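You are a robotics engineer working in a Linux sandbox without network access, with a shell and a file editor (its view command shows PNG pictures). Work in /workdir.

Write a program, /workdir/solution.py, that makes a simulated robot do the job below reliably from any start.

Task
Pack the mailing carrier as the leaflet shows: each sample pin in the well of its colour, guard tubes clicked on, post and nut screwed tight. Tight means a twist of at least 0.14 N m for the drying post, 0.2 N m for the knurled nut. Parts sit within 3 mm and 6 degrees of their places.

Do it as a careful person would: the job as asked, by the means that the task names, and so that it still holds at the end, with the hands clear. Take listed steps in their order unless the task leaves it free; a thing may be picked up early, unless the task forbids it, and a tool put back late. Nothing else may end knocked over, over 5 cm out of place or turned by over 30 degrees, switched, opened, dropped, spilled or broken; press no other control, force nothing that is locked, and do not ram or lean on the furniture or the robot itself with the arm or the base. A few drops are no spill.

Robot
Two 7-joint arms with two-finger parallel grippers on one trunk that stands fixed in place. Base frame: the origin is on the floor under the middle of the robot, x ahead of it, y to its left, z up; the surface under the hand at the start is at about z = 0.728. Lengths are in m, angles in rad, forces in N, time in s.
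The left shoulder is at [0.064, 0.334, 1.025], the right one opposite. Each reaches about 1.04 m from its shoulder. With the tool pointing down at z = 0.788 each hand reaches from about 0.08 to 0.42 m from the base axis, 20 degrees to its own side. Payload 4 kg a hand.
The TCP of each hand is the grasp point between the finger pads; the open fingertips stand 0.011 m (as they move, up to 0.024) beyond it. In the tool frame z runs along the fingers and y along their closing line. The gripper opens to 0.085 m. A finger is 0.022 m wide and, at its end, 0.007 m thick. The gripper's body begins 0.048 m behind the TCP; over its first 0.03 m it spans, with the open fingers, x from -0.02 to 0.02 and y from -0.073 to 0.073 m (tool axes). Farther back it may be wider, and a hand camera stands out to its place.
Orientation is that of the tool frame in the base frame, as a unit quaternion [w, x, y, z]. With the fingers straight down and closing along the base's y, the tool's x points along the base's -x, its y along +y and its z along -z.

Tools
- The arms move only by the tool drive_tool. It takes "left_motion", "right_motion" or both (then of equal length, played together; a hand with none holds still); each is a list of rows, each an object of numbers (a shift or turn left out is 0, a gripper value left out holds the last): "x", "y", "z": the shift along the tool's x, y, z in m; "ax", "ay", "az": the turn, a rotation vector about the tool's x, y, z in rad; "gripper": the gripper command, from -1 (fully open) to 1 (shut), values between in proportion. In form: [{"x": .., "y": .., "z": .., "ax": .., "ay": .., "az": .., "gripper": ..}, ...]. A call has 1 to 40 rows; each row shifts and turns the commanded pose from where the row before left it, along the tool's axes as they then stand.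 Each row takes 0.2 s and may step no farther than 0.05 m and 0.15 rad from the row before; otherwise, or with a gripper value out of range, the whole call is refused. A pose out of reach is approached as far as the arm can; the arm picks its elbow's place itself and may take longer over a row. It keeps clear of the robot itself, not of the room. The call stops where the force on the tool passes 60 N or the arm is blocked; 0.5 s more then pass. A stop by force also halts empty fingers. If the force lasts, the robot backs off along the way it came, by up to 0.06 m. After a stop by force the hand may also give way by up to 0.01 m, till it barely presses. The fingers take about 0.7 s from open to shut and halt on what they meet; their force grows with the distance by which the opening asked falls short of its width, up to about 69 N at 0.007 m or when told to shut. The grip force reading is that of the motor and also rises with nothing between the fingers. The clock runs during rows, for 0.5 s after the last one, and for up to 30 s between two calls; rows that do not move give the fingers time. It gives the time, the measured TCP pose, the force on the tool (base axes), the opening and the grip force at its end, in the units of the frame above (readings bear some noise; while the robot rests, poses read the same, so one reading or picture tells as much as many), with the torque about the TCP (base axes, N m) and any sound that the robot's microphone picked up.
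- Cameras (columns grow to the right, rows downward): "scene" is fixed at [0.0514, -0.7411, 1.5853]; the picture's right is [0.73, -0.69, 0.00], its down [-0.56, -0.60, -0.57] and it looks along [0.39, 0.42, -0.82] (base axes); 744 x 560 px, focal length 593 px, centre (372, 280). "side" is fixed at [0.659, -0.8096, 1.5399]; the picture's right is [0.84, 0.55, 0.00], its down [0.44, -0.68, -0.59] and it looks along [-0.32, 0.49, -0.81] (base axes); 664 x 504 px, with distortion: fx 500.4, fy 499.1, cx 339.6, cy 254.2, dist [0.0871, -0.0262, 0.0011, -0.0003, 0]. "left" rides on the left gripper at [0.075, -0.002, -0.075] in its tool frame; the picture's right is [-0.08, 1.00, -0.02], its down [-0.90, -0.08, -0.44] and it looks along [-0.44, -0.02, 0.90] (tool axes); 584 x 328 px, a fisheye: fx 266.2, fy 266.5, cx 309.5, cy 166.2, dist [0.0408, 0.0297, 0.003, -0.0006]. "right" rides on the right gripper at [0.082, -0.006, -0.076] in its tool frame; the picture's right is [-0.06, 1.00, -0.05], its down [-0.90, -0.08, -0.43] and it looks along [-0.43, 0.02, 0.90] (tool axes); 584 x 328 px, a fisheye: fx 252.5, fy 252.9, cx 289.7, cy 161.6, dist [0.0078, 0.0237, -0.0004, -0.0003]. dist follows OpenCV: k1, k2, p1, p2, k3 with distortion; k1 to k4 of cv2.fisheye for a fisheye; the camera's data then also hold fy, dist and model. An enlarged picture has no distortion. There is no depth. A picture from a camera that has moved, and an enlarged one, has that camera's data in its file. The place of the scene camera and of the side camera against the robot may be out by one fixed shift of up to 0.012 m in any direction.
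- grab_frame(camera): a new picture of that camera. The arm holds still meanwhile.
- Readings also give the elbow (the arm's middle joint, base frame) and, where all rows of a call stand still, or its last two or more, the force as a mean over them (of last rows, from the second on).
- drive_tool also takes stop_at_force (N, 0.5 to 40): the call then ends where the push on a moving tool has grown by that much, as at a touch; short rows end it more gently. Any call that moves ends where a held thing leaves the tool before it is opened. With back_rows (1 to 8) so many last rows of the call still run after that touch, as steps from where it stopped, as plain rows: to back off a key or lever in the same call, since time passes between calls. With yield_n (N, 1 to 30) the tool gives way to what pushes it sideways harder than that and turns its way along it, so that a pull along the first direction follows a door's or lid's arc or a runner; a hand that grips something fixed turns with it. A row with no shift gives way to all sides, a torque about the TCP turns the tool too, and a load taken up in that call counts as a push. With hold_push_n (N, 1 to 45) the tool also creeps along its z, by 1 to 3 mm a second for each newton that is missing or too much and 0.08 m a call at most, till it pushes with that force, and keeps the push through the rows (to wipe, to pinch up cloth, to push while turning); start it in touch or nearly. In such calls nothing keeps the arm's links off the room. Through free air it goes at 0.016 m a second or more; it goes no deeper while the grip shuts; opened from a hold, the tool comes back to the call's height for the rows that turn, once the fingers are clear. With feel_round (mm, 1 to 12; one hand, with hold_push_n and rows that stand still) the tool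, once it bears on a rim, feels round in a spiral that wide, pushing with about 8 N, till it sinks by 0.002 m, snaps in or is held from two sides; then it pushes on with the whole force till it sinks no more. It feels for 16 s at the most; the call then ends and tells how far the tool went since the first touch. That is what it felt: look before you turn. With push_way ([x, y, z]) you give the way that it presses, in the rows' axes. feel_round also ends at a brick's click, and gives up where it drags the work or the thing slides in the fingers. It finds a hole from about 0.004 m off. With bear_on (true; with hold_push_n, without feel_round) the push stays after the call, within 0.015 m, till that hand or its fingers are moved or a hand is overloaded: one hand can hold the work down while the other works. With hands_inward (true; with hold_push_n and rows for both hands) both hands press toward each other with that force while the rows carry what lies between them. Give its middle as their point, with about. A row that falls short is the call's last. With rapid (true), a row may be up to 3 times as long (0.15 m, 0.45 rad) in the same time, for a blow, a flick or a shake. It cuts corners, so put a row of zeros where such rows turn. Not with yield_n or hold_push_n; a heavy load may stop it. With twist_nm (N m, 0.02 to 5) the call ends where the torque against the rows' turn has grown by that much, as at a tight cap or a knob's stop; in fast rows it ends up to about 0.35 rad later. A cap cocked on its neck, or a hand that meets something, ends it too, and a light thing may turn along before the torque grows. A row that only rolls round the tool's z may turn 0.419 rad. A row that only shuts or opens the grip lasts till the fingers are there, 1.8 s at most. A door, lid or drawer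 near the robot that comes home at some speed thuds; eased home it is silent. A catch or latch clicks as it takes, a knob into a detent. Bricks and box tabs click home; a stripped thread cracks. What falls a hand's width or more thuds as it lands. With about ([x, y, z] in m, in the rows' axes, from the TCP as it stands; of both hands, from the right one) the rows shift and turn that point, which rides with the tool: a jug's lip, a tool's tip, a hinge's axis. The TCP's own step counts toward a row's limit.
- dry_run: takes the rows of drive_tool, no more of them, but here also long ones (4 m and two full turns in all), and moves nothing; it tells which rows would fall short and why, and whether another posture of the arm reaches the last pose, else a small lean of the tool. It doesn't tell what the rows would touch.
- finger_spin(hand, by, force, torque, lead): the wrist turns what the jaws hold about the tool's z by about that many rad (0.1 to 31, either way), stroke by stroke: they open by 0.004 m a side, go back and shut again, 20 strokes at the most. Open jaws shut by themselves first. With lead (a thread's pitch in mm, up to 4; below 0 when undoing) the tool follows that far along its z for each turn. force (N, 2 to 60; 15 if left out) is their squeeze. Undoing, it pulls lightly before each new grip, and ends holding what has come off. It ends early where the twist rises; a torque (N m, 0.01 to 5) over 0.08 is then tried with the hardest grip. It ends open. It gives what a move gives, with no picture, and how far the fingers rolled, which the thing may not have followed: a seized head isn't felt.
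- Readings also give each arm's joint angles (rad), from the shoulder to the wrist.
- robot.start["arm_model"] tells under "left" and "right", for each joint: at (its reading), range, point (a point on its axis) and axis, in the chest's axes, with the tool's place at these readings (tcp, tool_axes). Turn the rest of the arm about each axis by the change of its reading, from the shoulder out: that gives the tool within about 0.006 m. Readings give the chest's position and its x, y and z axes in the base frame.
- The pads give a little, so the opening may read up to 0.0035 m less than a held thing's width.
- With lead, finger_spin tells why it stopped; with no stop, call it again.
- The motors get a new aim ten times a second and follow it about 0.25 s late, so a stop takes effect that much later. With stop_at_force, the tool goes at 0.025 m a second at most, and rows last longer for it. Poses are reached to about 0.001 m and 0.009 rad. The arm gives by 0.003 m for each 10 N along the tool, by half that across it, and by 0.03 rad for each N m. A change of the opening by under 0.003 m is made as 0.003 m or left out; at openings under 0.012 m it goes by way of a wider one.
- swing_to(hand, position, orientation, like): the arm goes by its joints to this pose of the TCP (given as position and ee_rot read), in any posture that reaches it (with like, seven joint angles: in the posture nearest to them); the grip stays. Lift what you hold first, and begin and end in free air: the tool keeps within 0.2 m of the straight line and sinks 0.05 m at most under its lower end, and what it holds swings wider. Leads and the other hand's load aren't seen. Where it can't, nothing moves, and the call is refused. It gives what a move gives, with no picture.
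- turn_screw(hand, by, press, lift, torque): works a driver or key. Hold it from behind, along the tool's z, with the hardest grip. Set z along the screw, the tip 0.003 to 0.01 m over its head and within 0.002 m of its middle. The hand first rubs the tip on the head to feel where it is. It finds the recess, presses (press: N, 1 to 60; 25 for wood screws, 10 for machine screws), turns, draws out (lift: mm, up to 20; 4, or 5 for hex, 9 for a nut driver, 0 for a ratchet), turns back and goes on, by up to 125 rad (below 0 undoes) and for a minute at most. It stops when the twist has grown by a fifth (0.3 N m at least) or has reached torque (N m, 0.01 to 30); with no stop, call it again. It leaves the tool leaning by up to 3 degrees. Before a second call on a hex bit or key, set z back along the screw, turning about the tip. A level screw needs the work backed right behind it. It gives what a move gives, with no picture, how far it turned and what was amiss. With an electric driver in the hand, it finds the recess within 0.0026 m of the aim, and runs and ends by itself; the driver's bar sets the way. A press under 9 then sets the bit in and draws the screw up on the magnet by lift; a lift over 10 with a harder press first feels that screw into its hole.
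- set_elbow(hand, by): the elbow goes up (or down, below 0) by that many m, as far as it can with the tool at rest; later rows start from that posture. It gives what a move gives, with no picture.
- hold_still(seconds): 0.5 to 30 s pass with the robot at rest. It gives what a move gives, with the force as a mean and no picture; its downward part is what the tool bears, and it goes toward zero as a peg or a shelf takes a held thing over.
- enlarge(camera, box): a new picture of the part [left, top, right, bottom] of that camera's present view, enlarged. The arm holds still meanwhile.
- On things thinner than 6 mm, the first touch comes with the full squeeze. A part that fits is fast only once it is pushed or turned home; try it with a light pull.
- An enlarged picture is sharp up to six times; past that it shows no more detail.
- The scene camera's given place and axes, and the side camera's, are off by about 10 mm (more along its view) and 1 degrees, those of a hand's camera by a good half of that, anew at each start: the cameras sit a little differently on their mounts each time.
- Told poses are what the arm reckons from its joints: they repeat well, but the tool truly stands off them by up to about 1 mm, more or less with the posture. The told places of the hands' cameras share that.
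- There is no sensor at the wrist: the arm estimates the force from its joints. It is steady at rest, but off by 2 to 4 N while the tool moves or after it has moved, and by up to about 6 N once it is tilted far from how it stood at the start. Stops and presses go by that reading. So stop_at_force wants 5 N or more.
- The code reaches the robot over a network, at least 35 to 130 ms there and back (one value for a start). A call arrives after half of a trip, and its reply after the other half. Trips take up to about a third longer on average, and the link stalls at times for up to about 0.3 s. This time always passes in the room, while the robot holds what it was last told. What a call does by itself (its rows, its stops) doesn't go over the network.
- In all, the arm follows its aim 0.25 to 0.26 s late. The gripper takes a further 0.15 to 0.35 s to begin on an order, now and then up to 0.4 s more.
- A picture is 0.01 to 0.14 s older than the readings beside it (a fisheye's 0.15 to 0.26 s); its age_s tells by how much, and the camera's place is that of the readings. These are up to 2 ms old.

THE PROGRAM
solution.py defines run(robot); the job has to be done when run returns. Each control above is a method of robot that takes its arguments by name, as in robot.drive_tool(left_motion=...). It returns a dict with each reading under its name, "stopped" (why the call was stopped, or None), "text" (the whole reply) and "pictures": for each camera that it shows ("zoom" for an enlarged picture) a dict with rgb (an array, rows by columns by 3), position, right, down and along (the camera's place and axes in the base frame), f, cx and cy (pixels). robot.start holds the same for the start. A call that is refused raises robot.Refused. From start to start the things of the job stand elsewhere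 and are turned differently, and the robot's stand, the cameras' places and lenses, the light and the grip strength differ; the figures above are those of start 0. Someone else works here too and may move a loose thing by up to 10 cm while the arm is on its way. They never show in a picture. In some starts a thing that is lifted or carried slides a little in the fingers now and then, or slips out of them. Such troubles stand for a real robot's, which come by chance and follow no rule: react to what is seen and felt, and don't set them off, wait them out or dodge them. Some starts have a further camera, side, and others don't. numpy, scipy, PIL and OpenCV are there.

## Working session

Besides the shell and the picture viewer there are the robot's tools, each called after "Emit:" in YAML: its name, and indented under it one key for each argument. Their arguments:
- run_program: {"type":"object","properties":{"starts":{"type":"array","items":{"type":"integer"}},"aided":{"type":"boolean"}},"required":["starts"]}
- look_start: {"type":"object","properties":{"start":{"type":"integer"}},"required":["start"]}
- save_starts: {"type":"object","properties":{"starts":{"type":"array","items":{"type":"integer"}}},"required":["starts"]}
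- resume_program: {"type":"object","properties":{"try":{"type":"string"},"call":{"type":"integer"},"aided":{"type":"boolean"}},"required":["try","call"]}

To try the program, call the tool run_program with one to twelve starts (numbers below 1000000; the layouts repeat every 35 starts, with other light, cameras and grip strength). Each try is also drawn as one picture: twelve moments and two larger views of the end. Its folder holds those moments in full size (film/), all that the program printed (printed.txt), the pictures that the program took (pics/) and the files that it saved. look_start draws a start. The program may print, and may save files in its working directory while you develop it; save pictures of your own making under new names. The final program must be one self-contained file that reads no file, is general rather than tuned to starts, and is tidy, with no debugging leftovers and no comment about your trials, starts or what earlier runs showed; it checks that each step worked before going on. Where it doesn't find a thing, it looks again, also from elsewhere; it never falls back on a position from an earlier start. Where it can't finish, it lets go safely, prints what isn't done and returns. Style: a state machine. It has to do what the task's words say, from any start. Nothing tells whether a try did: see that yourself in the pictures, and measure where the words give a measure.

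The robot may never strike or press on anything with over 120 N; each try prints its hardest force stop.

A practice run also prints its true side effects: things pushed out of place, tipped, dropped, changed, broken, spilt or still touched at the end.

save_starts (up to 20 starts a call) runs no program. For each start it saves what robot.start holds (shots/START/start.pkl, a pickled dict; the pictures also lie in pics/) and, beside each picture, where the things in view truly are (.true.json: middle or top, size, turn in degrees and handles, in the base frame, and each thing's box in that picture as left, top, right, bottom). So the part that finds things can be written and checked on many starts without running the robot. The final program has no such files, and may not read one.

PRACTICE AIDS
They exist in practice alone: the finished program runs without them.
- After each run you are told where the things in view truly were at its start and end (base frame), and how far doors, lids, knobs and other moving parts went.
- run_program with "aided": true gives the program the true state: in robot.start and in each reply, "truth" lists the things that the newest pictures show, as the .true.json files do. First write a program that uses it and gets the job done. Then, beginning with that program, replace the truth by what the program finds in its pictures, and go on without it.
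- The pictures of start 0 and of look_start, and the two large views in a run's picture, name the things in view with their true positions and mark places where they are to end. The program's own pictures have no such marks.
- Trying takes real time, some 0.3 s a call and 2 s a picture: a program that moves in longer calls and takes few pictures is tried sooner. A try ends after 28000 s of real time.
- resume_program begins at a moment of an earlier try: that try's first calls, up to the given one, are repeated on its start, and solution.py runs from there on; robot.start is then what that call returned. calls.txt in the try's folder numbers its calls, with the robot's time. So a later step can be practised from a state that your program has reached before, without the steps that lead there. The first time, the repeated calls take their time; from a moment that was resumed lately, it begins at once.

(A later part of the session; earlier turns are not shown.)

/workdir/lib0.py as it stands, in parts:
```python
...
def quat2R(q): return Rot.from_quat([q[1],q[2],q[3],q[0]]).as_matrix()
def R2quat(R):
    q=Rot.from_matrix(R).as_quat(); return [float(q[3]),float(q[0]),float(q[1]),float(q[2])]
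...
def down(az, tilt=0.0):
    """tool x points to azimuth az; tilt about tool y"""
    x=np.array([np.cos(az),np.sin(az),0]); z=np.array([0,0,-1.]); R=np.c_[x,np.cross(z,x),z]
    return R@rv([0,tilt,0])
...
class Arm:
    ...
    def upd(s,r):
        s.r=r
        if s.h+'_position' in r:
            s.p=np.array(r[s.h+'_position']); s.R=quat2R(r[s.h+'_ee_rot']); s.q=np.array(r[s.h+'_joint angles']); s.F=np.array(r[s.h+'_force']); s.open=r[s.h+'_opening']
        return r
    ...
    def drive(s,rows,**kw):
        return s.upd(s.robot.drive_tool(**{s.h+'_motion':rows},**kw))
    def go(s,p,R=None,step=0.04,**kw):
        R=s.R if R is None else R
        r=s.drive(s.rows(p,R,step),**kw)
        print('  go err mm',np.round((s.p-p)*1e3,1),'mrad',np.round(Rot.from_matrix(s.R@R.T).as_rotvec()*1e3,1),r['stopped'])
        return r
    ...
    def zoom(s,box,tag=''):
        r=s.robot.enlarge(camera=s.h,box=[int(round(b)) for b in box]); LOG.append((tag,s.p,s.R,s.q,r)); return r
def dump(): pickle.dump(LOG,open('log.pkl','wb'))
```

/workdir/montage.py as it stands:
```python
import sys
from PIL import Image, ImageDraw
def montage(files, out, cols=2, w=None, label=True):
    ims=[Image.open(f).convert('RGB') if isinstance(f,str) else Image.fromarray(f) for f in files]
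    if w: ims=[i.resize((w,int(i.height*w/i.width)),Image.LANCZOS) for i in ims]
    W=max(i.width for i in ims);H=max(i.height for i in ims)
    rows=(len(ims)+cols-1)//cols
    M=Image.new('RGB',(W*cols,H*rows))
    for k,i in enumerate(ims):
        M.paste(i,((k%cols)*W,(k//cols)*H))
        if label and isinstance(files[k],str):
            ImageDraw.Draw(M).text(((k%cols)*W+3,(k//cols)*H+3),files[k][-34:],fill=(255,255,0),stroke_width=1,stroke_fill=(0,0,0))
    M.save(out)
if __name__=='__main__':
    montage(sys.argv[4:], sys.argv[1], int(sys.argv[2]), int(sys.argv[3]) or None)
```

```bash
cd /workdir; cut -c1-520 runs/003_start0/printed.txt | head -82; ls runs/003_start0 runs/003_start0/pics | tr '\n' ' '; head -5 runs/003_start0/calls.txt | cut -c1-300
```

```text
/workdir/runs/003_start0
  go err mm [ 0.8  0.8 -0.5] mrad [-0.5 -1.9 -2.2] None
time: 2.2
left_position: [0.4536, -0.0784, 1.0797]
left_ee_rot: [0.0, 0.0, 1.0, 0.001]
left_force: [-0.1, 0.3, -0.6]
left_moment: [-0.08, -0.01, 0.03]
left_opening: 0.0853
left_finger_force: 0.1
left_joint angles: [0.805, 0.649, 0.007, 0.829, -0.002, 1.665, 2.34]
left_elbow: [0.2401, 0.1499, 1.36]
right_position: [0.4508, -0.3492, 0.9495]
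right_ee_rot: [0.001, 0.26, 0.966, 0.0]
right_force: [1.2, 1.5, 0.3]
right_moment: [-0.19, 0.01, 0.12]
right_opening: 0.0853
right_finger_force: 0.2
right_joint angles: [0.784, 0.497, 1.208, 1.861, -0.511, 1.143, -3.061]
right_elbow: [0.2132, -0.191, 1.392]
right joints allow a turn about the tool's z of: [0.349, -6.283]
chest position: [-0.0, -0.0001, 1.0248]
chest axes: [[1.0, 0.0, -0.0001], [0.0, 1.0, 0.0], [0.0001, 0.0, 1.0]] dict_keys(['stopped', 'text', 'time', 'left_position', 'left_ee_rot', 'left_force', 'left_moment', 'left_opening', 'left_finger_force', 'left_joint angles', 'left_elbow', 'right_position', 'right_ee_rot', 'right_force', 'right_moment', 'right_opening', 'right_finger_force', 'right_joint angles', 'right_elbow', "right joints allow a turn about the tool's z of", 'chest position', 'chest axes', 'pictures']) [] 1.408897876739502
{'stopped': None, 'text': 'right hand would fall short: row 1 (row 1: the arm would meet the other arm; short by 0.0 m and 0.576 rad; another posture of the arm reaches the last pose)', 'right hand would fall short': 'row 1 (row 1: the arm would meet the other arm; short by 0.0 m and 0.576 rad; another posture of the arm reaches the last pose)', 'pictures': {}}
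{'stopped': None, 'text': 'every row is in reach', 'every row is in reach': '', 'pictures': {}}
{'stopped': None, 'text': 'right hand would fall short: row 1 (row 1: joint 7 at its end (1 is at the shoulder); short by 0.306 m and 0.0 rad; no clear posture reaches the last pose from here)', 'right hand would fall short': 'row 1 (row 1: joint 7 at its end (1 is at the shoulder); short by 0.306 m and 0.0 rad; no clear posture reaches the last pose from here)', 'pictures': {}}
  go err mm [-0.5  0.6 -0.8] mrad [-2. -0.  2.] None
 t 4.8 p [0.3995 0.2006 1.0792] F [-0.1 -0.4  0. ] M [-0.11, -0.01, -0.31] open 0.0853 0.1 q [ 0.389  0.126  0.035  1.616 -0.005  1.398  2.786] stop None ["left joints allow a turn about the tool's z of: [0.175, -5.934]"]
  go err mm [-0.4 -0.2  0.1] mrad [-1.9  0.5 -0.3] None
 t 6.2 p [ 0.4896 -0.2382  0.8701] F [ 0.2 -0.6  0. ] M [0.13, -0.05, 0.22] open 0.0853 0.1 q [ 0.96   0.834  1.274  1.822 -0.869  1.183 -3.063] stop None ["right joints allow a turn about the tool's z of: [0.175, -6.283]"]
0.893268346786499
  go err mm [-0.6 -0.1  0.2] mrad [ 1.9 -0.5 -0.3] None
 t 6.9 p [ 0.4894 -0.2381  0.8702] F [ 0.6 -0.4  0.3] M [0.1, -0.05, 0.2] open 0.0853 0.1 q [ 0.963  0.841  1.286  1.826 -0.881  1.192 -3.049] stop None ["right joints allow a turn about the tool's z of: [0.175, -6.283]"]
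  go err mm [-0.2  0.5  0.6] mrad [ 1.9 -0.5 -0.3] None
 t 7.7 p [ 0.4898 -0.2375  0.8706] F [1.  0.1 0.2] M [-0.01, -0.02, 0.08] open 0.0853 0.0 q [ 0.972  0.864  1.319  1.824 -0.904  1.218 -3.032] stop None ["right joints allow a turn about the tool's z of: [0.175, -6.283]"]
taken dict_keys(['stopped', 'text', 'taken', 'pictures']) 0.7701058387756348
1.27 times; it has an f, cx and cy of its own {'position': array([ 0.4166, -0.2011,  0.9489]), 'right': array([0.5504, 0.8333, 0.0521]), 'down': array([ 0.7402, -0.5159,  0.4311]), 'along': array([ 0.386 , -0.1987, -0.9009]), 'f': 321.5, 'cx': 291.1, 'cy': 293.0, 'age_s': 0.232} (584, 584, 3) 1.367182731628418
  go err mm [-0.3 -1.1 -0.5] mrad [ -1.4   4.3 679.3] None
 t 9.6 p [ 0.4897 -0.2391  0.8695] F [ 1.   1.2 -0.2] M [-0.22, 0.15, 0.2] open 0.0853 0.0 q [ 0.911  1.522  2.079  1.82  -1.375  2.047 -3.063] stop None ['right hand out of reach, approached as far as the arm can: row 4 (row 4: joint 6, 7 at its end (1 is at the shoulder); short by 0.001 m and 0.105 rad)', "right joints allow a turn about the tool's z of: [0.0, -6.283]"]
1.0615129470825195
  go err mm [-0.3 -1.2 -0.3] mrad [  1.4   4.3 679.3] None
 t 10.4 p [ 0.4897 -0.2392  0.8697] F [ 1.1  1.4 -0.2] M [-0.23, 0.17, 0.2] open 0.0853 0.1 q [ 0.909  1.518  2.077  1.82  -1.375  2.047 -3.061] stop None ['right hand out of reach, approached as far as the arm can: row 1 (row 1: joint 6, 7 at its end (1 is at the shoulder); short by 0.001 m and 0.105 rad)', "right joints allow a turn about the tool's z of: [0.0, -6.283]"]
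  go err mm [-1.1 -2.  -0.5] mrad [  5.8  -5.8 670.3] None
 t 11.2 p [ 0.4889 -0.24    0.8695] F [ 1.3  1.4 -0.2] M [-0.16, 0.24, 0.2] open 0.0853 0.0 q [ 0.909  1.517  2.077  1.831 -1.379  2.047 -3.061] stop None ['right hand out of reach, approached as far as the arm can: row 1 (row 1: joint 6, 7 at its end (1 is at the shoulder); short by 0.001 m and 0.105 rad)', "right joints allow a turn about the tool's z of: [0.0, -6.283]"]
1.27 times; it has an f, cx and cy of its own {'position': array([ 0.4339, -0.1795,  0.948 ]), 'right': array([0.8179, 0.5726, 0.0566]), 'down': array([ 0.4984, -0.7542,  0.4274]), 'along': array([ 0.2873, -0.3214, -0.9023]), 'f': 321.5, 'cx': 291.1, 'cy': 293.0, 'age_s': 0.212} (584, 584, 3) 0.864595890045166
  go err mm [-1.8 -2.6 -0.4] mrad [   2.3   -8.8 1717.5] None
 t 12.1 p [ 0.4882 -0.2406  0.8696] F [ 1.5  1.4 -0.3] M [-0.05, 0.27, 0.15] open 0.0853 0.0 q [ 0.909  1.517  2.077  1.834 -1.375  2.046 -3.058] stop None ['right hand out of reach, approached as far as the arm can: row 1 (row 1: joint 6, 7 at its end (1 is at the shoulder); short by 0.001 m and 0.122 rad)', "right joints allow a turn about the tool's z of: [0.0, -6.283]"]
0.5659592151641846
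  go err mm [-2.5 -3.3 -0.5] mrad [   2.3   -8.8 1708.6] None
 t 12.9 p [ 0.4875 -0.2413  0.8695] F [ 1.6  1.3 -0.1] M [-0.05, 0.34, 0.27] open 0.0853 0.0 q [ 0.908  1.517  2.079  1.836 -1.375  2.046 -3.063] stop None ['right hand out of reach, approached as far as the arm can: row 1 (row 1: joint 6, 7 at its end (1 is at the shoulder); short by 0.001 m and 0.122 rad)', "right joints allow a turn about the tool's z of: [0.0, -6.283]"]
  go err mm [-3.1 -4.  -0.6] mrad [   2.3   -8.8 1708.6] None
 t 13.7 p [ 0.4869 -0.242   0.8694] F [1.6 1.3 0. ] M [-0.03, 0.2, 0.13] open 0.0853 0.0 q [ 0.908  1.517  2.079  1.84  -1.372  2.046 -3.06 ] stop None ['right hand out of reach, approached as far as the arm can: row 1 (row 1: joint 6, 7 at its end (1 is at the shoulder); short by 0.001 m and 0.122 rad)', "right joints allow a turn about the tool's z of: [0.0, -6.283]"]
1.27 times; it has an f, cx and cy of its own {'position': array([ 0.4323, -0.1813,  0.9482]), 'right': array([0.8231, 0.5651, 0.0564]), 'down': array([ 0.4915, -0.7586,  0.4278]), 'along': array([ 0.2845, -0.3244, -0.9021]), 'f': 321.5, 'cx': 291.1, 'cy': 293.0, 'age_s': 0.236} (584, 584, 3) 0.7591872215270996
  go err mm [-3.9 -4.8 -0.4] mrad [  -2.9  -10.8 2747.7] None
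 t 14.6 p [ 0.4861 -0.2428  0.8696] F [1.9 1.3 0. ] M [-0.03, 0.29, 0.01] open 0.0853 0.1 q [ 0.908  1.517  2.079  1.841 -1.37   2.046 -3.065] stop None ['right hand out of reach, approached as far as the arm can: row 1 (row 1: joint 6, 7 at its end (1 is at the shoulder); short by 0.001 m and 0.122 rad)', "right joints allow a turn about the tool's z of: [0.0, -6.283]"]
0.6110551357269287
  go err mm [-4.8 -5.8 -0.2] mrad [  -5.1  -18.9 2740.5] None
 t 15.4 p [ 0.4852 -0.2438  0.8698] F [1.7 1.5 0.3] M [-0.11, 0.21, 0.16] open 0.0853 0.1 q [ 0.906  1.513  2.079  1.852 -1.372  2.044 -3.061] stop None ['right hand out of reach, approached as far as the arm can: row 1 (row 1: joint 6, 7 at its end (1 is at the shoulder); short by 0.001 m and 0.122 rad)', "right joints allow a turn about the tool's z of: [0.0, -6.283]"]
  go err mm [-5.5 -6.6 -0.5] mrad [  -4.3  -16.2 2742.3] None
 t 16.2 p [ 0.4845 -0.2446  0.8695] F [1.8 1.7 0.4] M [-0.16, 0.28, 0.23] open 0.0853 0.0 q [ 0.906  1.513  2.079  1.854 -1.368  2.044 -3.058] stop None ['right hand out of reach, approached as far as the arm can: row 1 (row 1: joint 6, 7 at its end (1 is at the shoulder); short by 0.001 m and 0.122 rad)', "right joints allow a turn about the tool's z of: [0.0, -6.283]"]
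1.27 times; it has an f, cx and cy of its own {'position': array([ 0.4307, -0.1832,  0.9483]), 'right': array([0.8309, 0.553 , 0.0614]), 'down': array([ 0.4791, -0.7672,  0.4266]), 'along': array([ 0.283 , -0.325 , -0.9024]), 'f': 321.5, 'cx': 291.1, 'cy': 293.0, 'age_s': 0.229} (584, 584, 3) 0.7962682247161865
[0, 0, 584, 328] 0.54 times; it has an f, cx and cy of its own {'position': array([ 0.4307, -0.1831,  0.9483]), 'right': array([0.8309, 0.553 , 0.0614]), 'down': array([ 0.4791, -0.7672,  0.4265]), 'along': array([ 0.283 , -0.3249, -0.9024]), 'f': 136.2, 'cx': 291.8, 'cy': 291.8, 'age_s': 0.219} (584, 584, 3)
[200, 70, 380, 250] 2.97 times; it has an f, cx and cy of its own {'position': array([ 0.4307, -0.1831,  0.9483]), 'right': array([0.8308, 0.5531, 0.0615]), 'down': array([ 0.4792, -0.7672,  0.4265]), 'along': array([ 0.283 , -0.3249, -0.9024]), 'f': 751.0, 'cx': 290.7, 'cy': 297.4, 'age_s': 0.229} (584, 584, 3)
[240, 130, 340, 190] 5.74 times; it has an f, cx and cy of its own {'position': array([ 0.4307, -0.1831,  0.9483]), 'right': array([0.8308, 0.5531, 0.0615]), 'down': array([ 0.4792, -0.7672,  0.4265]), 'along': array([ 0.2831, -0.3248, -0.9024]), 'f': 1448.2, 'cx': 290.1, 'cy': 301.3, 'age_s': 0.219} (584, 584, 3)
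[0, 0, 150, 100] 1.24 times; it has an f, cx and cy of its own {'position': array([ 0.4307, -0.1831,  0.9484]), 'right': array([0.8308, 0.5531, 0.0615]), 'down': array([ 0.4792, -0.7672,  0.4265]), 'along': array([ 0.283 , -0.3248, -0.9025]), 'f': 312.6, 'cx': 670.3, 'cy': 670.3, 'age_s': 0.216} (584, 584, 3)
[280, 20, 300, 300] 1.88 times; it has an f, cx and cy of its own {'position': array([ 0.4307, -0.1831,  0.9484]), 'right': array([0.8308, 0.5531, 0.0615]), 'down': array([ 0.4792, -0.7672,  0.4265]), 'along': array([ 0.283 , -0.3248, -0.9025]), 'f': 474.7, 'cx': 291.2, 'cy': 295.9, 'age_s': 0.206} (584, 584, 3)
-0.5 t 18.0 p [ 0.4846 -0.2445  0.8696] F [1.9 1.8 0.4] M [-0.17, 0.29, 0.22] open 0.0643 0.1 q [ 0.906  1.513  2.079  1.854 -1.368  2.044 -3.058] stop None ["right joints allow a turn about the tool's z of: [0.0, -6.283]"]
0 t 19.2 p [ 0.4845 -0.2445  0.8696] F [1.9 1.7 0.3] M [-0.17, 0.3, 0.23] open 0.0423 0.2 q [ 0.906  1.513  2.079  1.854 -1.368  2.044 -3.058] stop None ["right joints allow a turn about the tool's z of: [0.0, -6.283]"]
0.25 t 20.4 p [ 0.4846 -0.2445  0.8696] F [1.8 1.7 0.4] M [-0.16, 0.28, 0.22] open 0.0324 0.0 q [ 0.906  1.513  2.079  1.854 -1.368  2.044 -3.058] stop None ["right joints allow a turn about the tool's z of: [0.0, -6.283]"]
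0.4 t 21.6 p [ 0.4846 -0.2445  0.8696] F [1.8 1.6 0.4] M [-0.15, 0.29, 0.23] open 0.0252 0.0 q [ 0.906  1.513  2.079  1.854 -1.368  2.044 -3.058] stop None ["right joints allow a turn about the tool's z of: [0.0, -6.283]"]
0.5 t 22.9 p [ 0.4846 -0.2445  0.8696] F [1.8 1.6 0.3] M [-0.14, 0.29, 0.22] open 0.0212 0.2 q [ 0.906  1.513  2.079  1.854 -1.368  2.044 -3.058] stop None ["right joints allow a turn about the tool's z of: [0.0, -6.283]"]
0.75 t 24.1 p [ 0.4846 -0.2445  0.8696] F [1.8 1.7 0.3] M [-0.15, 0.29, 0.22] open 0.0104 0.1 q [ 0.906  1.513  2.079  1.854 -1.368  2.044 -3.058] stop None ["right joints allow a turn about the tool's z of: [0.0, -6.283]"]
1 t 25.2 p [ 0.4846 -0.2445  0.8696] F [1.9 1.7 0.3] M [-0.14, 0.3, 0.22] open 0.0 51.4 q [ 0.906  1.513  2.079  1.854 -1.368  2.044 -3.058] stop None ["right joints allow a turn about the tool's z of: [0.0, -6.283]"]
0.3 t 26.6 p [ 0.4846 -0.2445  0.8696] F [1.7 1.7 0.3] M [-0.15, 0.28, 0.22] open 0.03 0.0 q [ 0.906  1.513  2.079  1.854 -1.368  2.044 -3.058] stop None ["right joints allow a turn about the tool's z of: [0.0, -6.283]"]
-1 t 28.2 p [ 0.4846 -0.2445  0.8696] F [1.8 1.7 0.3] M [-0.16, 0.28, 0.22] open 0.0853 0.2 q [ 0.906  1.513  2.079  1.854 -1.368  2.044 -3.058] stop None ["right joints allow a turn about the tool's z of: [0.0, -6.283]"]
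 t 29.0 p [ 0.4845 -0.2445  0.8696] F [1.8 1.6 0.3] M [-0.15, 0.3, 0.23] open 0.0853 0.0 q [ 0.906  1.513  2.079  1.854 -1.368  2.044 -3.058] stop None ["right joints allow a turn about the tool's z of: [0.0, -6.283]"]
 t 29.8 p [ 0.4846 -0.2445  0.8696] F [1.9 1.7 0.3] M [-0.16, 0.3, 0.23] open 0.0853 0.1 q [ 0.906  1.513  2.079  1.854 -1.368  2.044 -3.058] stop None ["right joints allow a turn about the tool's z of: [0.0, -6.283]"]
 t 30.6 p [ 0.4846 -0.2445  0.8696] F [1.8 1.7 0.4] M [-0.17, 0.29, 0.23] open 0.0853 0.0 q [ 0.906  1.513  2.079  1.854 -1.368  2.044 -3.058] stop None ["right joints allow a turn about the tool's z of: [0.0, -6.283]"]
 t 31.4 p [ 0.4846 -0.2445  0.8696] F [1.8 1.7 0.4] M [-0.16, 0.3, 0.23] open 0.0853 0.0 q [ 0.906  1.513  2.079  1.854 -1.368  2.044 -3.058] stop None ["right joints allow a turn about the tool's z of: [0.0, -6.283]"]
 t 32.2 p [ 0.4846 -0.2445  0.8696] F [1.8 1.7 0.2] M [-0.16, 0.29, 0.22] open 0.0853 0.0 q [ 0.906  1.513  2.079  1.854 -1.368  2.044 -3.058] stop None ["right joints allow a turn about the tool's z of: [0.0, -6.283]"]
 t 33.0 p [ 0.4846 -0.2445  0.8696] F [1.9 1.8 0.3] M [-0.16, 0.3, 0.23] open 0.0853 0.1 q [ 0.906  1.513  2.079  1.854 -1.368  2.044 -3.058] stop None ["right joints allow a turn about the tool's z of: [0.0, -6.283]"]
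 t 33.8 p [ 0.4838 -0.2437  0.8699] F [1.7 1.4 0.4] M [-0.02, 0.2, 0.22] open 0.0853 0.1 q [ 0.909  1.513  2.079  1.855 -1.368  2.044 -3.058] stop None ["right joints allow a turn about the tool's z of: [0.0, -6.283]"]
 t 34.5 p [ 0.4838 -0.2438  0.8698] F [1.7 1.3 0.4] M [-0.02, 0.19, 0.22] open 0.0853 0.1 q [ 0.909  1.513  2.079  1.855 -1.368  2.044 -3.058] stop None ["right joints allow a turn about the tool's z of: [0.0, -6.283]"]
runs/003_start0: calls.txt film film.png log.pkl pics printed.txt solution.py  runs/003_start0/pics: 000_left.json 000_left.png 000_right.json 000_right.png 000_scene.json 000_scene.png 000_side.json 000_side.png 010_right.json 010_right.png 011_zoom.json 011_zoom.png 016_zoom.json 016_zoom.png 020_zoom.json 020_zoom.png 025_zoom.json 025_zoom.png 026_zoom.json 026_zoom.png 027_zoom.json 027_zoom.png 028_zoom.json 028_zoom.png 029_zoom.json 029_zoom.png 030_zoom.json 030_zoom.png 1 2.2 s drive_tool
2 2.3 s dry_run
3 2.4 s dry_run
4 2.4 s dry_run
5 4.8 s drive_tool
```

```bash
cd /workdir; P=runs/003_start0/pics; python3 montage.py tmp/m.png 2 0 $P/010_right.png $P/011_zoom.png $P/027_zoom.png $P/028_zoom.png
```

```text
(no output)
```

View /workdir/tmp/m.png

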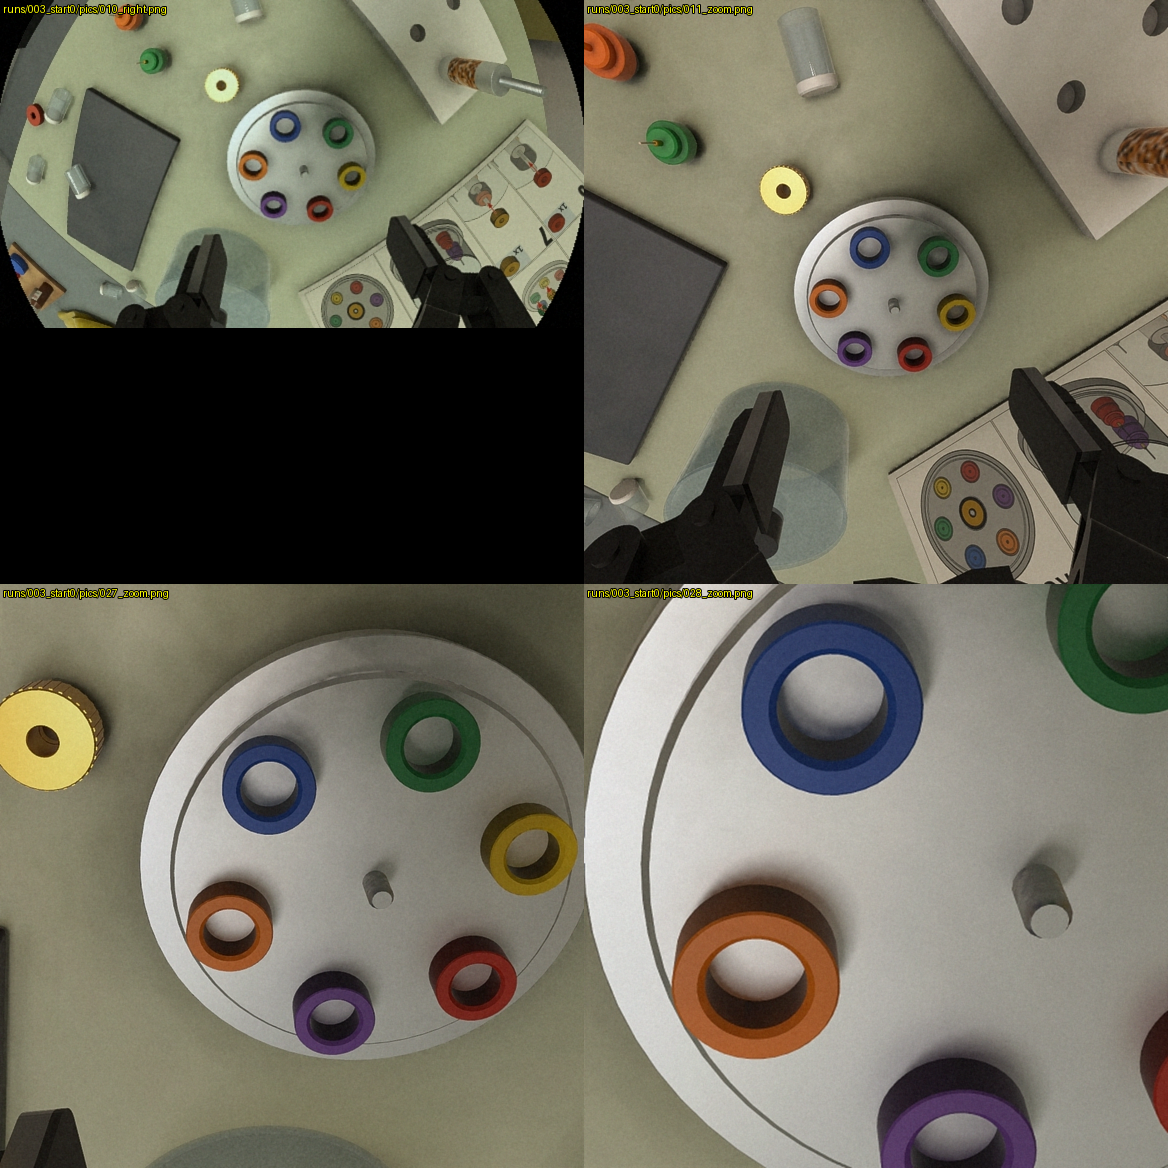

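```bash
cd /workdir; python3 - <<'EOF'
from lib0 import *
import json,glob
np.set_printoptions(precision=3,suppress=True,linewidth=200)
for s in range(12):
    st=pickle.load(open(f'shots/{s}/start.pkl','rb'))
    for h in ('left','right'):
        R=quat2R(st[h+'_ee_rot']);p=np.array(st[h+'_position']);c=st['pictures'][h]
        print(s,h,R.T@(c['position']-p),R.T@c['along'],R.T@c['right'],c['f'],c['cx'],c['cy'],np.array(st[h+'_joint angles']), st['chest position'][2])
EOF
```

```text
0 left [ 0.075  0.    -0.075] [-0.438 -0.02   0.899] [-0.078  0.997 -0.016] 266.2 309.5 166.2 [ 0.805  0.648  0.007  0.829 -0.002  1.663  2.34 ] 1.0248
0 right [ 0.082 -0.005 -0.078] [-0.434  0.019  0.901] [-0.06   0.997 -0.05 ] 252.5 289.7 161.6 [-0.115  0.276  0.593  1.461 -0.155  1.45  -2.431] 1.0248
1 left [ 0.086 -0.001 -0.08 ] [-0.465  0.066  0.883] [-0.045  0.994 -0.099] 276.2 299.6 164.6 [-0.012  0.534 -0.613  1.363  0.305  1.339  2.538] 1.0249
1 right [ 0.079 -0.002 -0.081] [-0.452  0.017  0.892] [-0.044  0.998 -0.041] 277.4 303.9 165.1 [-0.534  0.62  -1.232  1.552  0.59   1.391  2.395] 1.0249
2 left [ 0.082  0.    -0.078] [-0.463 -0.062  0.884] [-0.053  0.998  0.042] 278.0 291.0 168.6 [ 0.077  0.272 -0.478  1.447  0.124  1.452  2.588] 1.0248
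2 right [ 0.083 -0.004 -0.082] [-0.468 -0.05   0.882] [-0.081  0.997  0.013] 265.7 297.1 165.4 [-0.279  0.565 -0.993  1.361  0.468  1.459  2.45 ] 1.0248
3 left [ 0.084 -0.    -0.074] [-0.468 -0.035  0.883] [-0.096  0.995 -0.011] 277.4 297.7 165.3 [ 0.602  0.499  0.958  1.527 -0.414  1.332 -2.742] 1.025
3 right [ 0.082 -0.004 -0.077] [-0.483  0.066  0.873] [ 0.024  0.998 -0.062] 284.5 292.5 158.6 [ 0.026  0.579 -0.651  1.304  0.346  1.37   2.477] 1.025
4 left [ 0.082  0.001 -0.078] [-0.375  0.025  0.927] [-0.007  1.    -0.03 ] 280.6 294.7 162.8 [-0.555  0.592 -1.215  1.56   0.562  1.384  2.431] 1.0249
4 right [ 0.085 -0.006 -0.079] [-0.387 -0.058  0.92 ] [-0.06   0.997  0.038] 283.2 295.7 163.0 [-0.241  0.559 -0.881  1.452  0.435  1.332  2.475] 1.0249
5 left [ 0.08   0.002 -0.079] [-0.435 -0.026  0.9  ] [0.037 0.998 0.047] 265.6 278.5 165.7 [ 0.066  0.564 -0.6    1.25   0.311  1.419  2.503] 1.0249
5 right [ 0.076  0.003 -0.077] [-0.366  0.011  0.931] [0.046 0.999 0.006] 259.2 282.1 166.8 [-0.639  0.665 -1.388  1.574  0.656  1.456  2.353] 1.0249
6 left [ 0.079 -0.003 -0.074] [-0.42  -0.057  0.905] [-0.094  0.995  0.019] 245.8 278.7 169.1 [-0.361  0.541 -0.974  1.503  0.45   1.339  2.487] 1.025
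6 right [ 0.085  0.    -0.079] [-0.438  0.028  0.898] [ 0.059  0.998 -0.002] 274.8 296.3 158.3 [-0.173  0.572 -0.833  1.428  0.428  1.326  2.457] 1.025
7 left [ 0.079  0.003 -0.077] [-0.458 -0.005  0.889] [0.074 0.996 0.043] 249.9 284.3 166.5 [ 0.18   0.599 -0.485  1.241  0.272  1.365  2.494] 1.0248
7 right [ 0.084  0.001 -0.079] [-0.466  0.054  0.883] [-0.06   0.994 -0.093] 273.5 286.6 156.5 [ 0.536  0.698  1.136  1.429 -0.632  1.408 -2.532] 1.0248
8 left [ 0.088  0.004 -0.079] [-0.36  -0.004  0.933] [-0.017  1.    -0.003] 247.8 301.5 161.2 [ 0.171  0.375 -0.52   1.374  0.183  1.442  2.454] 1.0247
8 right [ 0.078 -0.003 -0.082] [-0.391  0.043  0.92 ] [ 0.1    0.995 -0.004] 284.4 293.9 155.0 [ 0.55   0.634  1.145  1.464 -0.578  1.414 -2.531] 1.0247
9 left [ 0.085 -0.002 -0.076] [-0.373  0.046  0.927] [-0.026  0.998 -0.06 ] 251.6 294.5 162.8 [ 2.215 -0.777  1.346  1.649  0.757  1.67   2.281] 1.0248
9 right [ 0.079  0.003 -0.081] [-0.368  0.057  0.928] [ 0.092  0.995 -0.024] 272.1 297.4 162.7 [ 0.634  0.288 -0.126  1.562  0.037  1.293  2.377] 1.0248
10 left [ 0.085 -0.003 -0.075] [-0.393  0.039  0.919] [0.11  0.994 0.005] 268.5 299.4 161.2 [-0.478  0.428 -0.974  1.466  0.353  1.435  2.641] 1.0247
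10 right [ 0.075 -0.002 -0.078] [-0.501 -0.069  0.863] [-0.114  0.993  0.013] 283.6 295.7 164.5 [-0.052  0.548 -0.693  1.351  0.347  1.365  2.505] 1.0247
11 left [ 0.08   0.002 -0.073] [-0.44   0.003  0.898] [0.038 0.999 0.016] 279.0 296.3 156.2 [ 0.08   0.325 -0.557  1.41   0.173  1.456  2.51 ] 1.0249
11 right [ 0.077 -0.001 -0.078] [-0.487  0.038  0.873] [-0.003  0.999 -0.045] 272.6 296.7 157.4 [-0.607  0.695 -1.281  1.421  0.661  1.503  2.496] 1.0249
```

```bash
cd /workdir; cat >> lib0.py <<'EOF'
def skew(a): return np.array([[0,-a[2],a[1]],[a[2],0,-a[0]],[-a[1],a[0],0.]])
class Kin:
    def __init__(s,start,hand):
        m=start['arm_model'][hand]; c=np.array(start['chest position'])
        s.at=np.array(m['at']); s.lo,s.hi=np.array(m['range']).T
        s.pt=np.array(m['point'])+c; s.ax=np.array(m['axis']); s.ax/=np.linalg.norm(s.ax,axis=1)[:,None]
        s.tcp=np.array(m['tcp'])+c; s.R0=Rot.from_matrix(np.array(m['tool_axes']).T).as_matrix()
        s.K=[skew(a) for a in s.ax]
    def fk(s,q):
        R=np.eye(3);t=np.zeros(3);P=[];A=[]
        for i in range(7):
            P.append(R@s.pt[i]+t);A.append(R@s.ax[i]); d=q[i]-s.at[i]
            E=np.eye(3)+np.sin(d)*s.K[i]+(1-np.cos(d))*s.K[i]@s.K[i]
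            t=R@(s.pt[i]-E@s.pt[i])+t; R=R@E
        p=R@s.tcp+t;P=np.array(P);A=np.array(A)
        return p,R@s.R0,np.r_[np.cross(A,p-P).T,A.T],P
    def ik(s,p,R):
        w=p-R[:,2]*0.31; d=w-s.pt[1]; best=None
        for q5,q7 in ((0,0),(0,2),(0,-2),(1.5,0),(-1.5,0)):
            q=np.array([np.arctan2(d[1],d[0])*s.ax[0][2],0.6,0,1.4,q5,1.1,q7])
            for it in range(60):
                pp,RR,J,_=s.fk(q); e=np.r_[p-pp,0.3*Rot.from_matrix(R@RR.T).as_rotvec()]
                if np.linalg.norm(e)<1e-5:break
                J[3:]*=0.3;J[:,2]=0
                dq=J.T@np.linalg.solve(J@J.T+1e-4*np.eye(6),e); q=q+dq/max(1,np.abs(dq).max()/0.4)
            q=(q+np.pi)%(2*np.pi)-np.pi
            if np.linalg.norm(e)<1e-4 and (q>s.lo).all() and (q<s.hi).all():
                c=abs(q[4])+0.3*abs(q[6])
                if best is None or c<best[0]: best=(c,q)
        return None if best is None else best[1]
def swing(a,k,p,R):
    p=np.array(p,float); q=k.ik(p,R)
    if q is None: print('no ik',p); return False
    t0=a.r.get('time')
    try: r=a.upd(a.robot.swing_to(hand=a.h,position=p.tolist(),orientation=R2quat(R),like=q.tolist()))
    except a.robot.Refused as e: print('refused',e); return False
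    print('  swing dt',round(r['time']-t0,1),'err',np.round((a.p-p)*1e3,1),np.round(Rot.from_matrix(a.R@R.T).as_rotvec()*1e3,1),'dq',np.round(a.q-q,3),r['stopped'],[l for l in r['text'].split('\n') if not l.startswith(('left','right','chest','time'))])
    return True
def campose(a):
    st=a.robot.start;c=st['pictures'][a.h];R0=quat2R(st[a.h+'_ee_rot']);p0=np.array(st[a.h+'_position'])
    return a.p+a.R@R0.T@(c['position']-p0), a.R@R0.T@np.c_[c['right'],c['down'],c['along']], c
def zoom_at(a,P,rad,tag=''):
    cp,cR,c=campose(a); v=cR.T@(np.array(P)-cp); th=np.arctan2(np.hypot(v[0],v[1]),v[2]); k=c['dist']
    td=th*(1+k[0]*th**2+k[1]*th**4+k[2]*th**6+k[3]*th**8); u=v[:2]/np.hypot(v[0],v[1])*td*c['f']+[c['cx'],c['cy']]
    h=c['f']*rad/np.linalg.norm(v)
    box=np.clip([u[0]-h,u[1]-h,u[0]+h,u[1]+h],0,[584,328,584,328])
    try: return a.zoom(box,tag)
    except a.robot.Refused as e: print('zoom refused',e,box)
def view_pose(a,P,az,tilt,dist):
    st=a.robot.start;c=st['pictures'][a.h];R0=quat2R(st[a.h+'_ee_rot']);p0=np.array(st[a.h+'_position'])
    t=R0.T@(c['position']-p0); al=R0.T@c['along']; R=down(np.radians(az),np.radians(tilt))
    return np.array(P)-R@(t+al*dist),R
EOF
cat lib0.py - > solution.py <<'EOF'
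def run(robot):
    np.set_printoptions(precision=4,suppress=True,linewidth=200)
    a=Arm(robot,'right'); k=Kin(robot.start,'right'); l=Arm(robot,'left'); kl=Kin(robot.start,'left')
    B=np.array([0.508,-0.238,0.755])
    swing(l,kl,[0.35,0.3,1.1],down(0))
    for az,tilt,d in ((10,0,0.24),(100,0,0.24),(170,0,0.24),(-80,0,0.26),(-150,0,0.24),(10,25,0.26),(10,40,0.24),(100,25,0.3),(170,-15,0.24),(10,10,0.36)):
        if swing(a,k,*view_pose(a,B,az,tilt,d)): zoom_at(a,B,0.07,'base')
    # cumulative commanded pose against the reading
    R=down(0.2); p=np.array([0.45,-0.25,0.95]); swing(a,k,p,R)
    rng=np.random.default_rng(0)
    for i in range(24):
        d=rng.normal(size=3)*(0.01 if i<8 else 0.0005 if i<20 else 0)
        p=p+R@d; a.drive([dict(x=d[0],y=d[1],z=d[2])]); print(np.round(R@d*1e3,2),'err',np.round((a.p-p)*1e3,2),np.round(Rot.from_matrix(a.R@R.T).as_rotvec()*1e3,1),a.q,a.F)
    for name,P,rad in (('pin',[0.29,-0.21,0.745],0.035),('tube',[0.36,-0.196,0.739],0.035),('tubemat',[0.375,-0.454,0.749],0.035),('washer',[0.274,-0.46,0.732],0.03),('nut',[0.411,-0.245,0.738],0.04),('post',[0.504,-0.068,0.798],0.06),('cover',[0.574,-0.406,0.785],0.09)):
        d=0.21 if rad<0.05 else 0.25
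        for az,tilt in ((10,0),(10,30),(100,0),(170,-25),(-80,-25)):
            if swing(a,k,*view_pose(a,P,az,tilt,d+(0.04 if tilt<0 else 0))): zoom_at(a,P,rad,name)
            a.go(a.p+[0,0,0.1])
    dump()
EOF
```

```text
(no output)
```

Emit:
run_program:
  starts: [0]
  aided: true

```text
start 0: the program ran to its end; ended at 272 s after 129 calls; force stops 0; side effects: none; picture: runs/004_start0/film.png
truly, at the start (base frame, m): carrier base middle [0.508, -0.238, 0.744], turned 107.0 degrees; red sample pin middle [0.277, -0.045, 0.75], turned -95.0 degrees; yellow sample pin middle [0.29, -0.21, 0.75], turned 69.0 degrees; green sample pin middle [0.35, -0.288, 0.75], turned 89.0 degrees; blue sample pin middle [0.311, 0.006, 0.75], turned 91.0 degrees; orange sample pin middle [0.303, -0.282, 0.75], turned -94.0 degrees; purple sample pin middle [0.406, 0.02, 0.75], turned -94.0 degrees; carrier cover middle [0.574, -0.406, 0.775], turned -75.0 degrees; sealing washer middle [0.274, -0.46, 0.732], turned 46.0 degrees; guard tube middle [0.316, -0.524, 0.739], turned 103.0 degrees; guard tube middle [0.544, -0.57, 0.739], turned -30.0 degrees; guard tube middle [0.522, -0.625, 0.739], turned -49.0 degrees; guard tube middle [0.36, -0.196, 0.739], turned 161.0 degrees; guard tube middle [0.299, -0.413, 0.739], turned 99.0 degrees; guard tube middle [0.375, -0.454, 0.749], turned 158.0 degrees; drying post middle [0.504, -0.068, 0.798], turned -54.0 degrees
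truly, at the end (base frame, m): carrier base middle [0.508, -0.238, 0.744], turned 107.0 degrees; red sample pin middle [0.277, -0.045, 0.75], turned -95.0 degrees; yellow sample pin middle [0.29, -0.21, 0.75], turned 69.0 degrees; green sample pin middle [0.35, -0.288, 0.75], turned 89.0 degrees; blue sample pin middle [0.311, 0.006, 0.75], turned 91.0 degrees; orange sample pin middle [0.303, -0.282, 0.75], turned -94.0 degrees; purple sample pin middle [0.406, 0.02, 0.75], turned -94.0 degrees; carrier cover middle [0.574, -0.406, 0.775], turned -75.0 degrees; sealing washer middle [0.274, -0.46, 0.732], turned 46.0 degrees; guard tube middle [0.316, -0.524, 0.739], turned 103.0 degrees; guard tube middle [0.544, -0.57, 0.739], turned -30.0 degrees; guard tube middle [0.522, -0.625, 0.739], turned -49.0 degrees; guard tube middle [0.36, -0.196, 0.739], turned 161.0 degrees; guard tube middle [0.299, -0.413, 0.739], turned 99.0 degrees; guard tube middle [0.375, -0.454, 0.749], turned 158.0 degrees; drying post middle [0.504, -0.068, 0.798], turned -54.0 degrees
4] dq [ 0.022  0.     0.03  -0.    -0.014  0.004  0.015] None []
  go err mm [-0.4  0.1  1. ] mrad [-2.7 -0.8  2.8] None
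  swing dt 3.7 err [ 0.4  0.1 -0.4] [ 0.   0.  -2.3] dq [-0.026  0.002 -0.033 -0.002  0.023  0.002 -0.023] None []
  go err mm [-0.5  0.1  0.5] mrad [0. 0. 0.] None
no ik [ 0.3644 -0.2542  0.8386]
  go err mm [-0.4  0.1  0.1] mrad [ 2.   0.2 -0. ] None
  swing dt 5.1 err [ 0.4  0.  -0.2] [-1.5  1.3 -3.2] dq [-0.013  0.002 -0.019 -0.004  0.014  0.003 -0.016] None []
  go err mm [-0.9 -0.7  0.2] mrad [ 1.3  1.5 -0. ] None
no ik [ 0.3262 -0.2299  0.86  ]
  go err mm [-0.6  0.6 -0.2] mrad [ 0.2 -2.8  2.8] None
  swing dt 7.1 err [-0.4  0.1 -0.3] [ 1.1  2.6 -2.9] dq [ 0.019  0.     0.028  0.002 -0.014  0.006  0.014] None []
  go err mm [ 0.1 -0.5  0.6] mrad [-4.  -2.3  2.5] None
  swing dt 2.9 err [-0.3  0.4 -0.3] [1.8 2.2 3.7] dq [-0.002  0.001 -0.002 -0.    -0.002  0.002  0.004] None []
  go err mm [ 0.  -0.3  0.4] mrad [ 4.2 -1.6 -4. ] None
  swing dt 3.8 err [-0.2 -0.1 -0.1] [ 2.5 -0.2 -5.9] dq [ 0.004  0.001  0.005  0.003 -0.001 -0.002 -0.003] None []
  go err mm [0.  0.2 0.2] mrad [-0.1 -0.   8.2] None
  swing dt 6.6 err [ 0.1 -0.1 -0.4] [ 4.4 -1.  -6. ] dq [-0.028 -0.    -0.045  0.003  0.024 -0.005 -0.023] None []
  go err mm [-0.4  0.4  0.4] mrad [0. 0. 0.] None
  swing dt 2.9 err [ 0.1 -0.3 -0.2] [ 4.9 -3.   3.5] dq [-0.013 -0.003 -0.014  0.007  0.011 -0.005 -0.007] None []
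  go err mm [-0.3  0.1  0.5] mrad [-3.6  4.2 -0.9] None
  swing dt 9.3 err [0.2 0.3 0.2] [-1.6  1.8 -0.1] dq [ 0.003  0.003  0.007 -0.004 -0.002  0.005  0.   ] None []
  go err mm [-0.7 -0.9  0.2] mrad [ 0.2 -2.8 -0.6] None
  swing dt 5.5 err [ 0.2 -0.3 -0.1] [-1.8 -2.2 -4.3] dq [-0.011  0.    -0.019  0.001  0.012 -0.003 -0.012] None []
  go err mm [-0.1  0.2  0.9] mrad [ 0.2 -2.   0. ] None
  swing dt 3.9 err [ 0.4 -0.2  0.3] [ 1.4 -0.3  6.2] dq [-0.022  0.002 -0.024 -0.004  0.016  0.001 -0.008] None []
  go err mm [-0.7  0.1 -0.1] mrad [ 0.3  2.  -1.9] None
  swing dt 3.7 err [ 0.3 -0.1 -0. ] [ 2.6  3.1 -0.4] dq [-0.013  0.003 -0.019 -0.003  0.009  0.002 -0.007] None []
  go err mm [-1.   0.3  0.4] mrad [ 0.2 -2.8 -0. ] None
  swing dt 4.2 err [-0.3 -0.3  0. ] [-4.9  1.8  3.2] dq [-0.057  0.001 -0.065 -0.001  0.044  0.001 -0.041] None []
  go err mm [ 0.2 -0.6  0.1] mrad [ 2.4 -0.2 -1.5] None
  swing dt 10.2 err [ 0.3 -0.1  0.2] [-0.8 -4.   0.2] dq [-0.009 -0.001 -0.023  0.     0.015 -0.005 -0.007] None []
  go err mm [-0.3  0.  -0.4] mrad [-1.5  1.3  0.3] None
```

```bash
cd /workdir; head -40 runs/004_start0/printed.txt | cut -c1-170; python3 - <<'EOF'
import pickle
from montage import montage
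L=pickle.load(open('runs/004_start0/log.pkl','rb'))
print([(i,l[0]) for i,l in enumerate(L)])
montage([l[4]['pictures']['zoom']['rgb'] for l in L[10:]],'tmp/m.png',6,310)
EOF
```

```text
  swing dt 7.8 err [0.1 0.3 0. ] [-4.  2.  2.] dq [ 0.131 -0.002  0.126  0.003  0.003 -0.001 -0.007] None []
  swing dt 15.5 err [-0.4  0.1 -0.3] [ 2.3 -3.8 -0.3] dq [-0.001 -0.003  0.     0.007 -0.002 -0.006  0.   ] None []
  swing dt 5.3 err [-0.1  0.5 -0.4] [ 0.2 -2.8  2.4] dq [-0.012 -0.    -0.019  0.003  0.012 -0.006 -0.01 ] None []
  swing dt 4.4 err [ 0.  -0.5 -0.4] [ 2.  -0.2 -3.7] dq [-0.034  0.001 -0.045 -0.001  0.023 -0.002 -0.024] None []
  swing dt 13.1 err [-0.1  0.1 -0.1] [ 1.5 -1.3  5.3] dq [ 0.001 -0.001  0.003  0.001 -0.005 -0.002  0.011] None []
  swing dt 4.5 err [-0.1  0.3  0.6] [0.  0.  0.3] dq [ 0.03  -0.003  0.04   0.002 -0.024  0.001  0.022] None []
  swing dt 8.6 err [-0.1  0.2  0.2] [ 4.9  1.8 -3.2] dq [-0.042  0.001 -0.045 -0.002  0.031  0.002 -0.034] None []
no ik [ 0.4375 -0.2508  0.8749]
  swing dt 7.2 err [-0.5  0.   0.4] [-5.6  0.1 -0.3] dq [-0.005 -0.001 -0.01   0.002  0.01  -0.003 -0.01 ] None []
  swing dt 3.1 err [0.2 0.3 0.2] [0.6 0.1 1. ] dq [-0.045  0.002 -0.054 -0.001  0.033  0.005 -0.032] None []
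  swing dt 7.7 err [ 0.4  0.2 -0.1] [-3.2 -0.7  0.1] dq [ 0.021 -0.     0.026 -0.    -0.006  0.001  0.008] None []
  swing dt 1.5 err [ 0.1 -0.1  0. ] [ 2.2 -1.8  0.3] dq [ 0.007 -0.002  0.012  0.002 -0.007 -0.003  0.009] None []
[ 0.97  1.54 -6.4 ] err [ 0.23 -0.34 -0.2 ] [ 2.2 -1.8  2.3] [ 0.208  0.326  0.01   1.817 -0.007  0.997  0.009] [-0.6  1.1  0.6]
[-0.04  5.46 -3.62] err [-0.23 -0.1   0.52] [2.  0.2 2.3] [ 0.22   0.333  0.009  1.819 -0.005  0.99  -0.009] [-1.   0.5  0.1]
[14.66 -6.69  7.04] err [ 0.   -0.51  0.18] [4.  0.4 0.3] [ 0.199  0.351  0.014  1.766 -0.009  1.023  0.019] [-0.8  1.4  0.1]
[-13.64   3.59  -0.41] err [-0.06  0.19  0.2 ] [ 2.2 -1.8  2.3] [ 0.213  0.325  0.009  1.808 -0.005  1.007  0.   ] [1.2 1.3 0.3]
[-23.22  -2.47  12.46] err [ 0.47 -0.23  0.34] [ 2.4 -3.8  2.3] [ 0.216  0.258  0.005  1.855 -0.003  1.023 -0.007] [ 1.5  1.7 -0.2]
[-8.26  3.88  3.16] err [-0.08 -0.61  0.07] [ 2.2 -1.8  2.3] [ 0.227  0.239  0.002  1.871 -0.002  1.03  -0.023] [ 0.5  1.1 -0.3]
[ 6.11 -9.4   1.29] err [ 0.12 -0.51 -0.31] [4.  0.4 0.3] [ 0.204  0.248  0.009  1.855 -0.005  1.037  0.009] [-0.5  1.3 -0.4]
[12.07  9.23 -3.52] err [-0.05  0.46 -0.3 ] [1.8 2.2 0.3] [ 0.222  0.283  0.005  1.82  -0.003  1.038 -0.014] [-0.4 -0.2  0.4]
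[0.45 0.04 0.37] err [-0.2  -0.39  0.53] [2.  0.2 0.3] [ 0.218  0.281  0.005  1.819 -0.003  1.042 -0.01 ] [-0.3  0.4 -0.1]
[-0.5   0.13 -0.11] err [-0.21  0.08 -0.26] [ 2.2 -1.8  0.3] [ 0.22   0.281  0.003  1.822 -0.003  1.037 -0.012] [-0.1  0.  -0.2]
[-0.52  0.    0.08] err [ 0.21 -0.12 -0.34] [2.  0.2 0.3] [ 0.22   0.281  0.005  1.822 -0.003  1.037 -0.012] [-0.2  0.  -0.2]
[ 0.29 -0.05 -0.18] err [-0.08 -0.07 -0.16] [2.  0.2 0.3] [ 0.22   0.281  0.005  1.822 -0.003  1.037 -0.012] [-0.2  0.  -0.1]
[-0.33 -0.   -0.39] err [ 0.26 -0.07  0.23] [2.  0.2 0.3] [ 0.22   0.281  0.005  1.822 -0.003  1.037 -0.012] [-0.1  0.  -0.1]
[ 0.61  0.77 -0.76] err [ 0.25  0.06 -0.11] [2.  0.2 0.3] [ 0.222  0.284  0.003  1.822 -0.003  1.035 -0.014] [-0.7  0.4 -0.2]
[ 0.74 -0.25 -0.13] err [-0.49  0.31  0.02] [2.  0.2 0.3] [ 0.222  0.284  0.003  1.822 -0.003  1.035 -0.014] [-0.7  0.4 -0.2]
[-0.01 -0.75 -0.98] err [ 0.02 -0.04 -0.1 ] [2.  0.2 0.3] [ 0.218  0.286  0.005  1.824 -0.003  1.031 -0.01 ] [-0.5  0.8 -0.4]
[ 1.01 -0.47 -0.18] err [0.31 0.12 0.18] [2.  0.2 0.3] [ 0.218  0.288  0.005  1.82  -0.005  1.033 -0.009] [-0.2  0.9 -1.1]
[-0.59 -0.12 -0.33] err [ 0.4  -0.66  0.41] [ 2.2 -1.8  0.3] [ 0.216  0.286  0.005  1.822 -0.005  1.031 -0.007] [ 0.1  1.1 -1. ]
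[-0.59 -0.32 -0.21] err [ 0.09  0.66 -0.18] [2.  0.2 0.3] [ 0.218  0.286  0.005  1.826 -0.003  1.028 -0.01 ] [ 0.7  1.  -0.8]
[0.22 0.65 0.33] err [-0.23 -0.09  0.49] [ 2.2 -1.8  0.3] [ 0.218  0.284  0.005  1.824 -0.003  1.031 -0.01 ] [ 0.7  0.8 -1.2]
[0. 0. 0.] err [-0.23 -0.09  0.49] [2.  0.2 0.3] [ 0.218  0.284  0.005  1.824 -0.003  1.031 -0.01 ] [ 0.7  0.9 -1.2]
[0. 0. 0.] err [-0.23 -0.09  0.49] [2.  0.2 0.3] [ 0.218  0.284  0.005  1.824 -0.003  1.031 -0.01 ] [ 0.6  0.9 -1.2]
[0. 0. 0.] err [-0.23 -0.09  0.49] [2.  0.2 0.3] [ 0.218  0.284  0.005  1.824 -0.003  1.031 -0.01 ] [ 0.7  0.9 -1.2]
[0. 0. 0.] err [-0.23 -0.09  0.49] [2.  0.2 0.3] [ 0.218  0.284  0.005  1.824 -0.003  1.031 -0.01 ] [ 0.6  0.9 -1.2]
  swing dt 2.2 err [-0.7 -0.2 -0.6] [-0.5  6.  -2.3] dq [-0.041  0.005 -0.049 -0.003  0.021  0.004 -0.026] None []
  go err mm [ 0.1 -0.2  0.9] mrad [ 2.5 -5.8 -0. ] None
no ik [ 0.2434 -0.2192  0.8456]
  go err mm [-0.5  0.8  0. ] mrad [0. 0. 0.] None
[(0, 'base'), (1, 'base'), (2, 'base'), (3, 'base'), (4, 'base'), (5, 'base'), (6, 'base'), (7, 'base'), (8, 'base'), (9, 'pin'), (10, 'pin'), (11, 'pin'), (12, 'tube'), (13, 'tube'), (14, 'tube'), (15, 'tubemat'), (16, 'tubemat'), (17, 'tubemat'), (18, 'washer'), (19, 'washer'), (20, 'washer'), (21, 'nut'), (22, 'nut'), (23, 'nut'), (24, 'post'), (25, 'post'), (26, 'post'), (27, 'post'), (28, 'post'), (29, 'cover'), (30, 'cover'), (31, 'cover'), (32, 'cover'), (33, 'cover')]
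```

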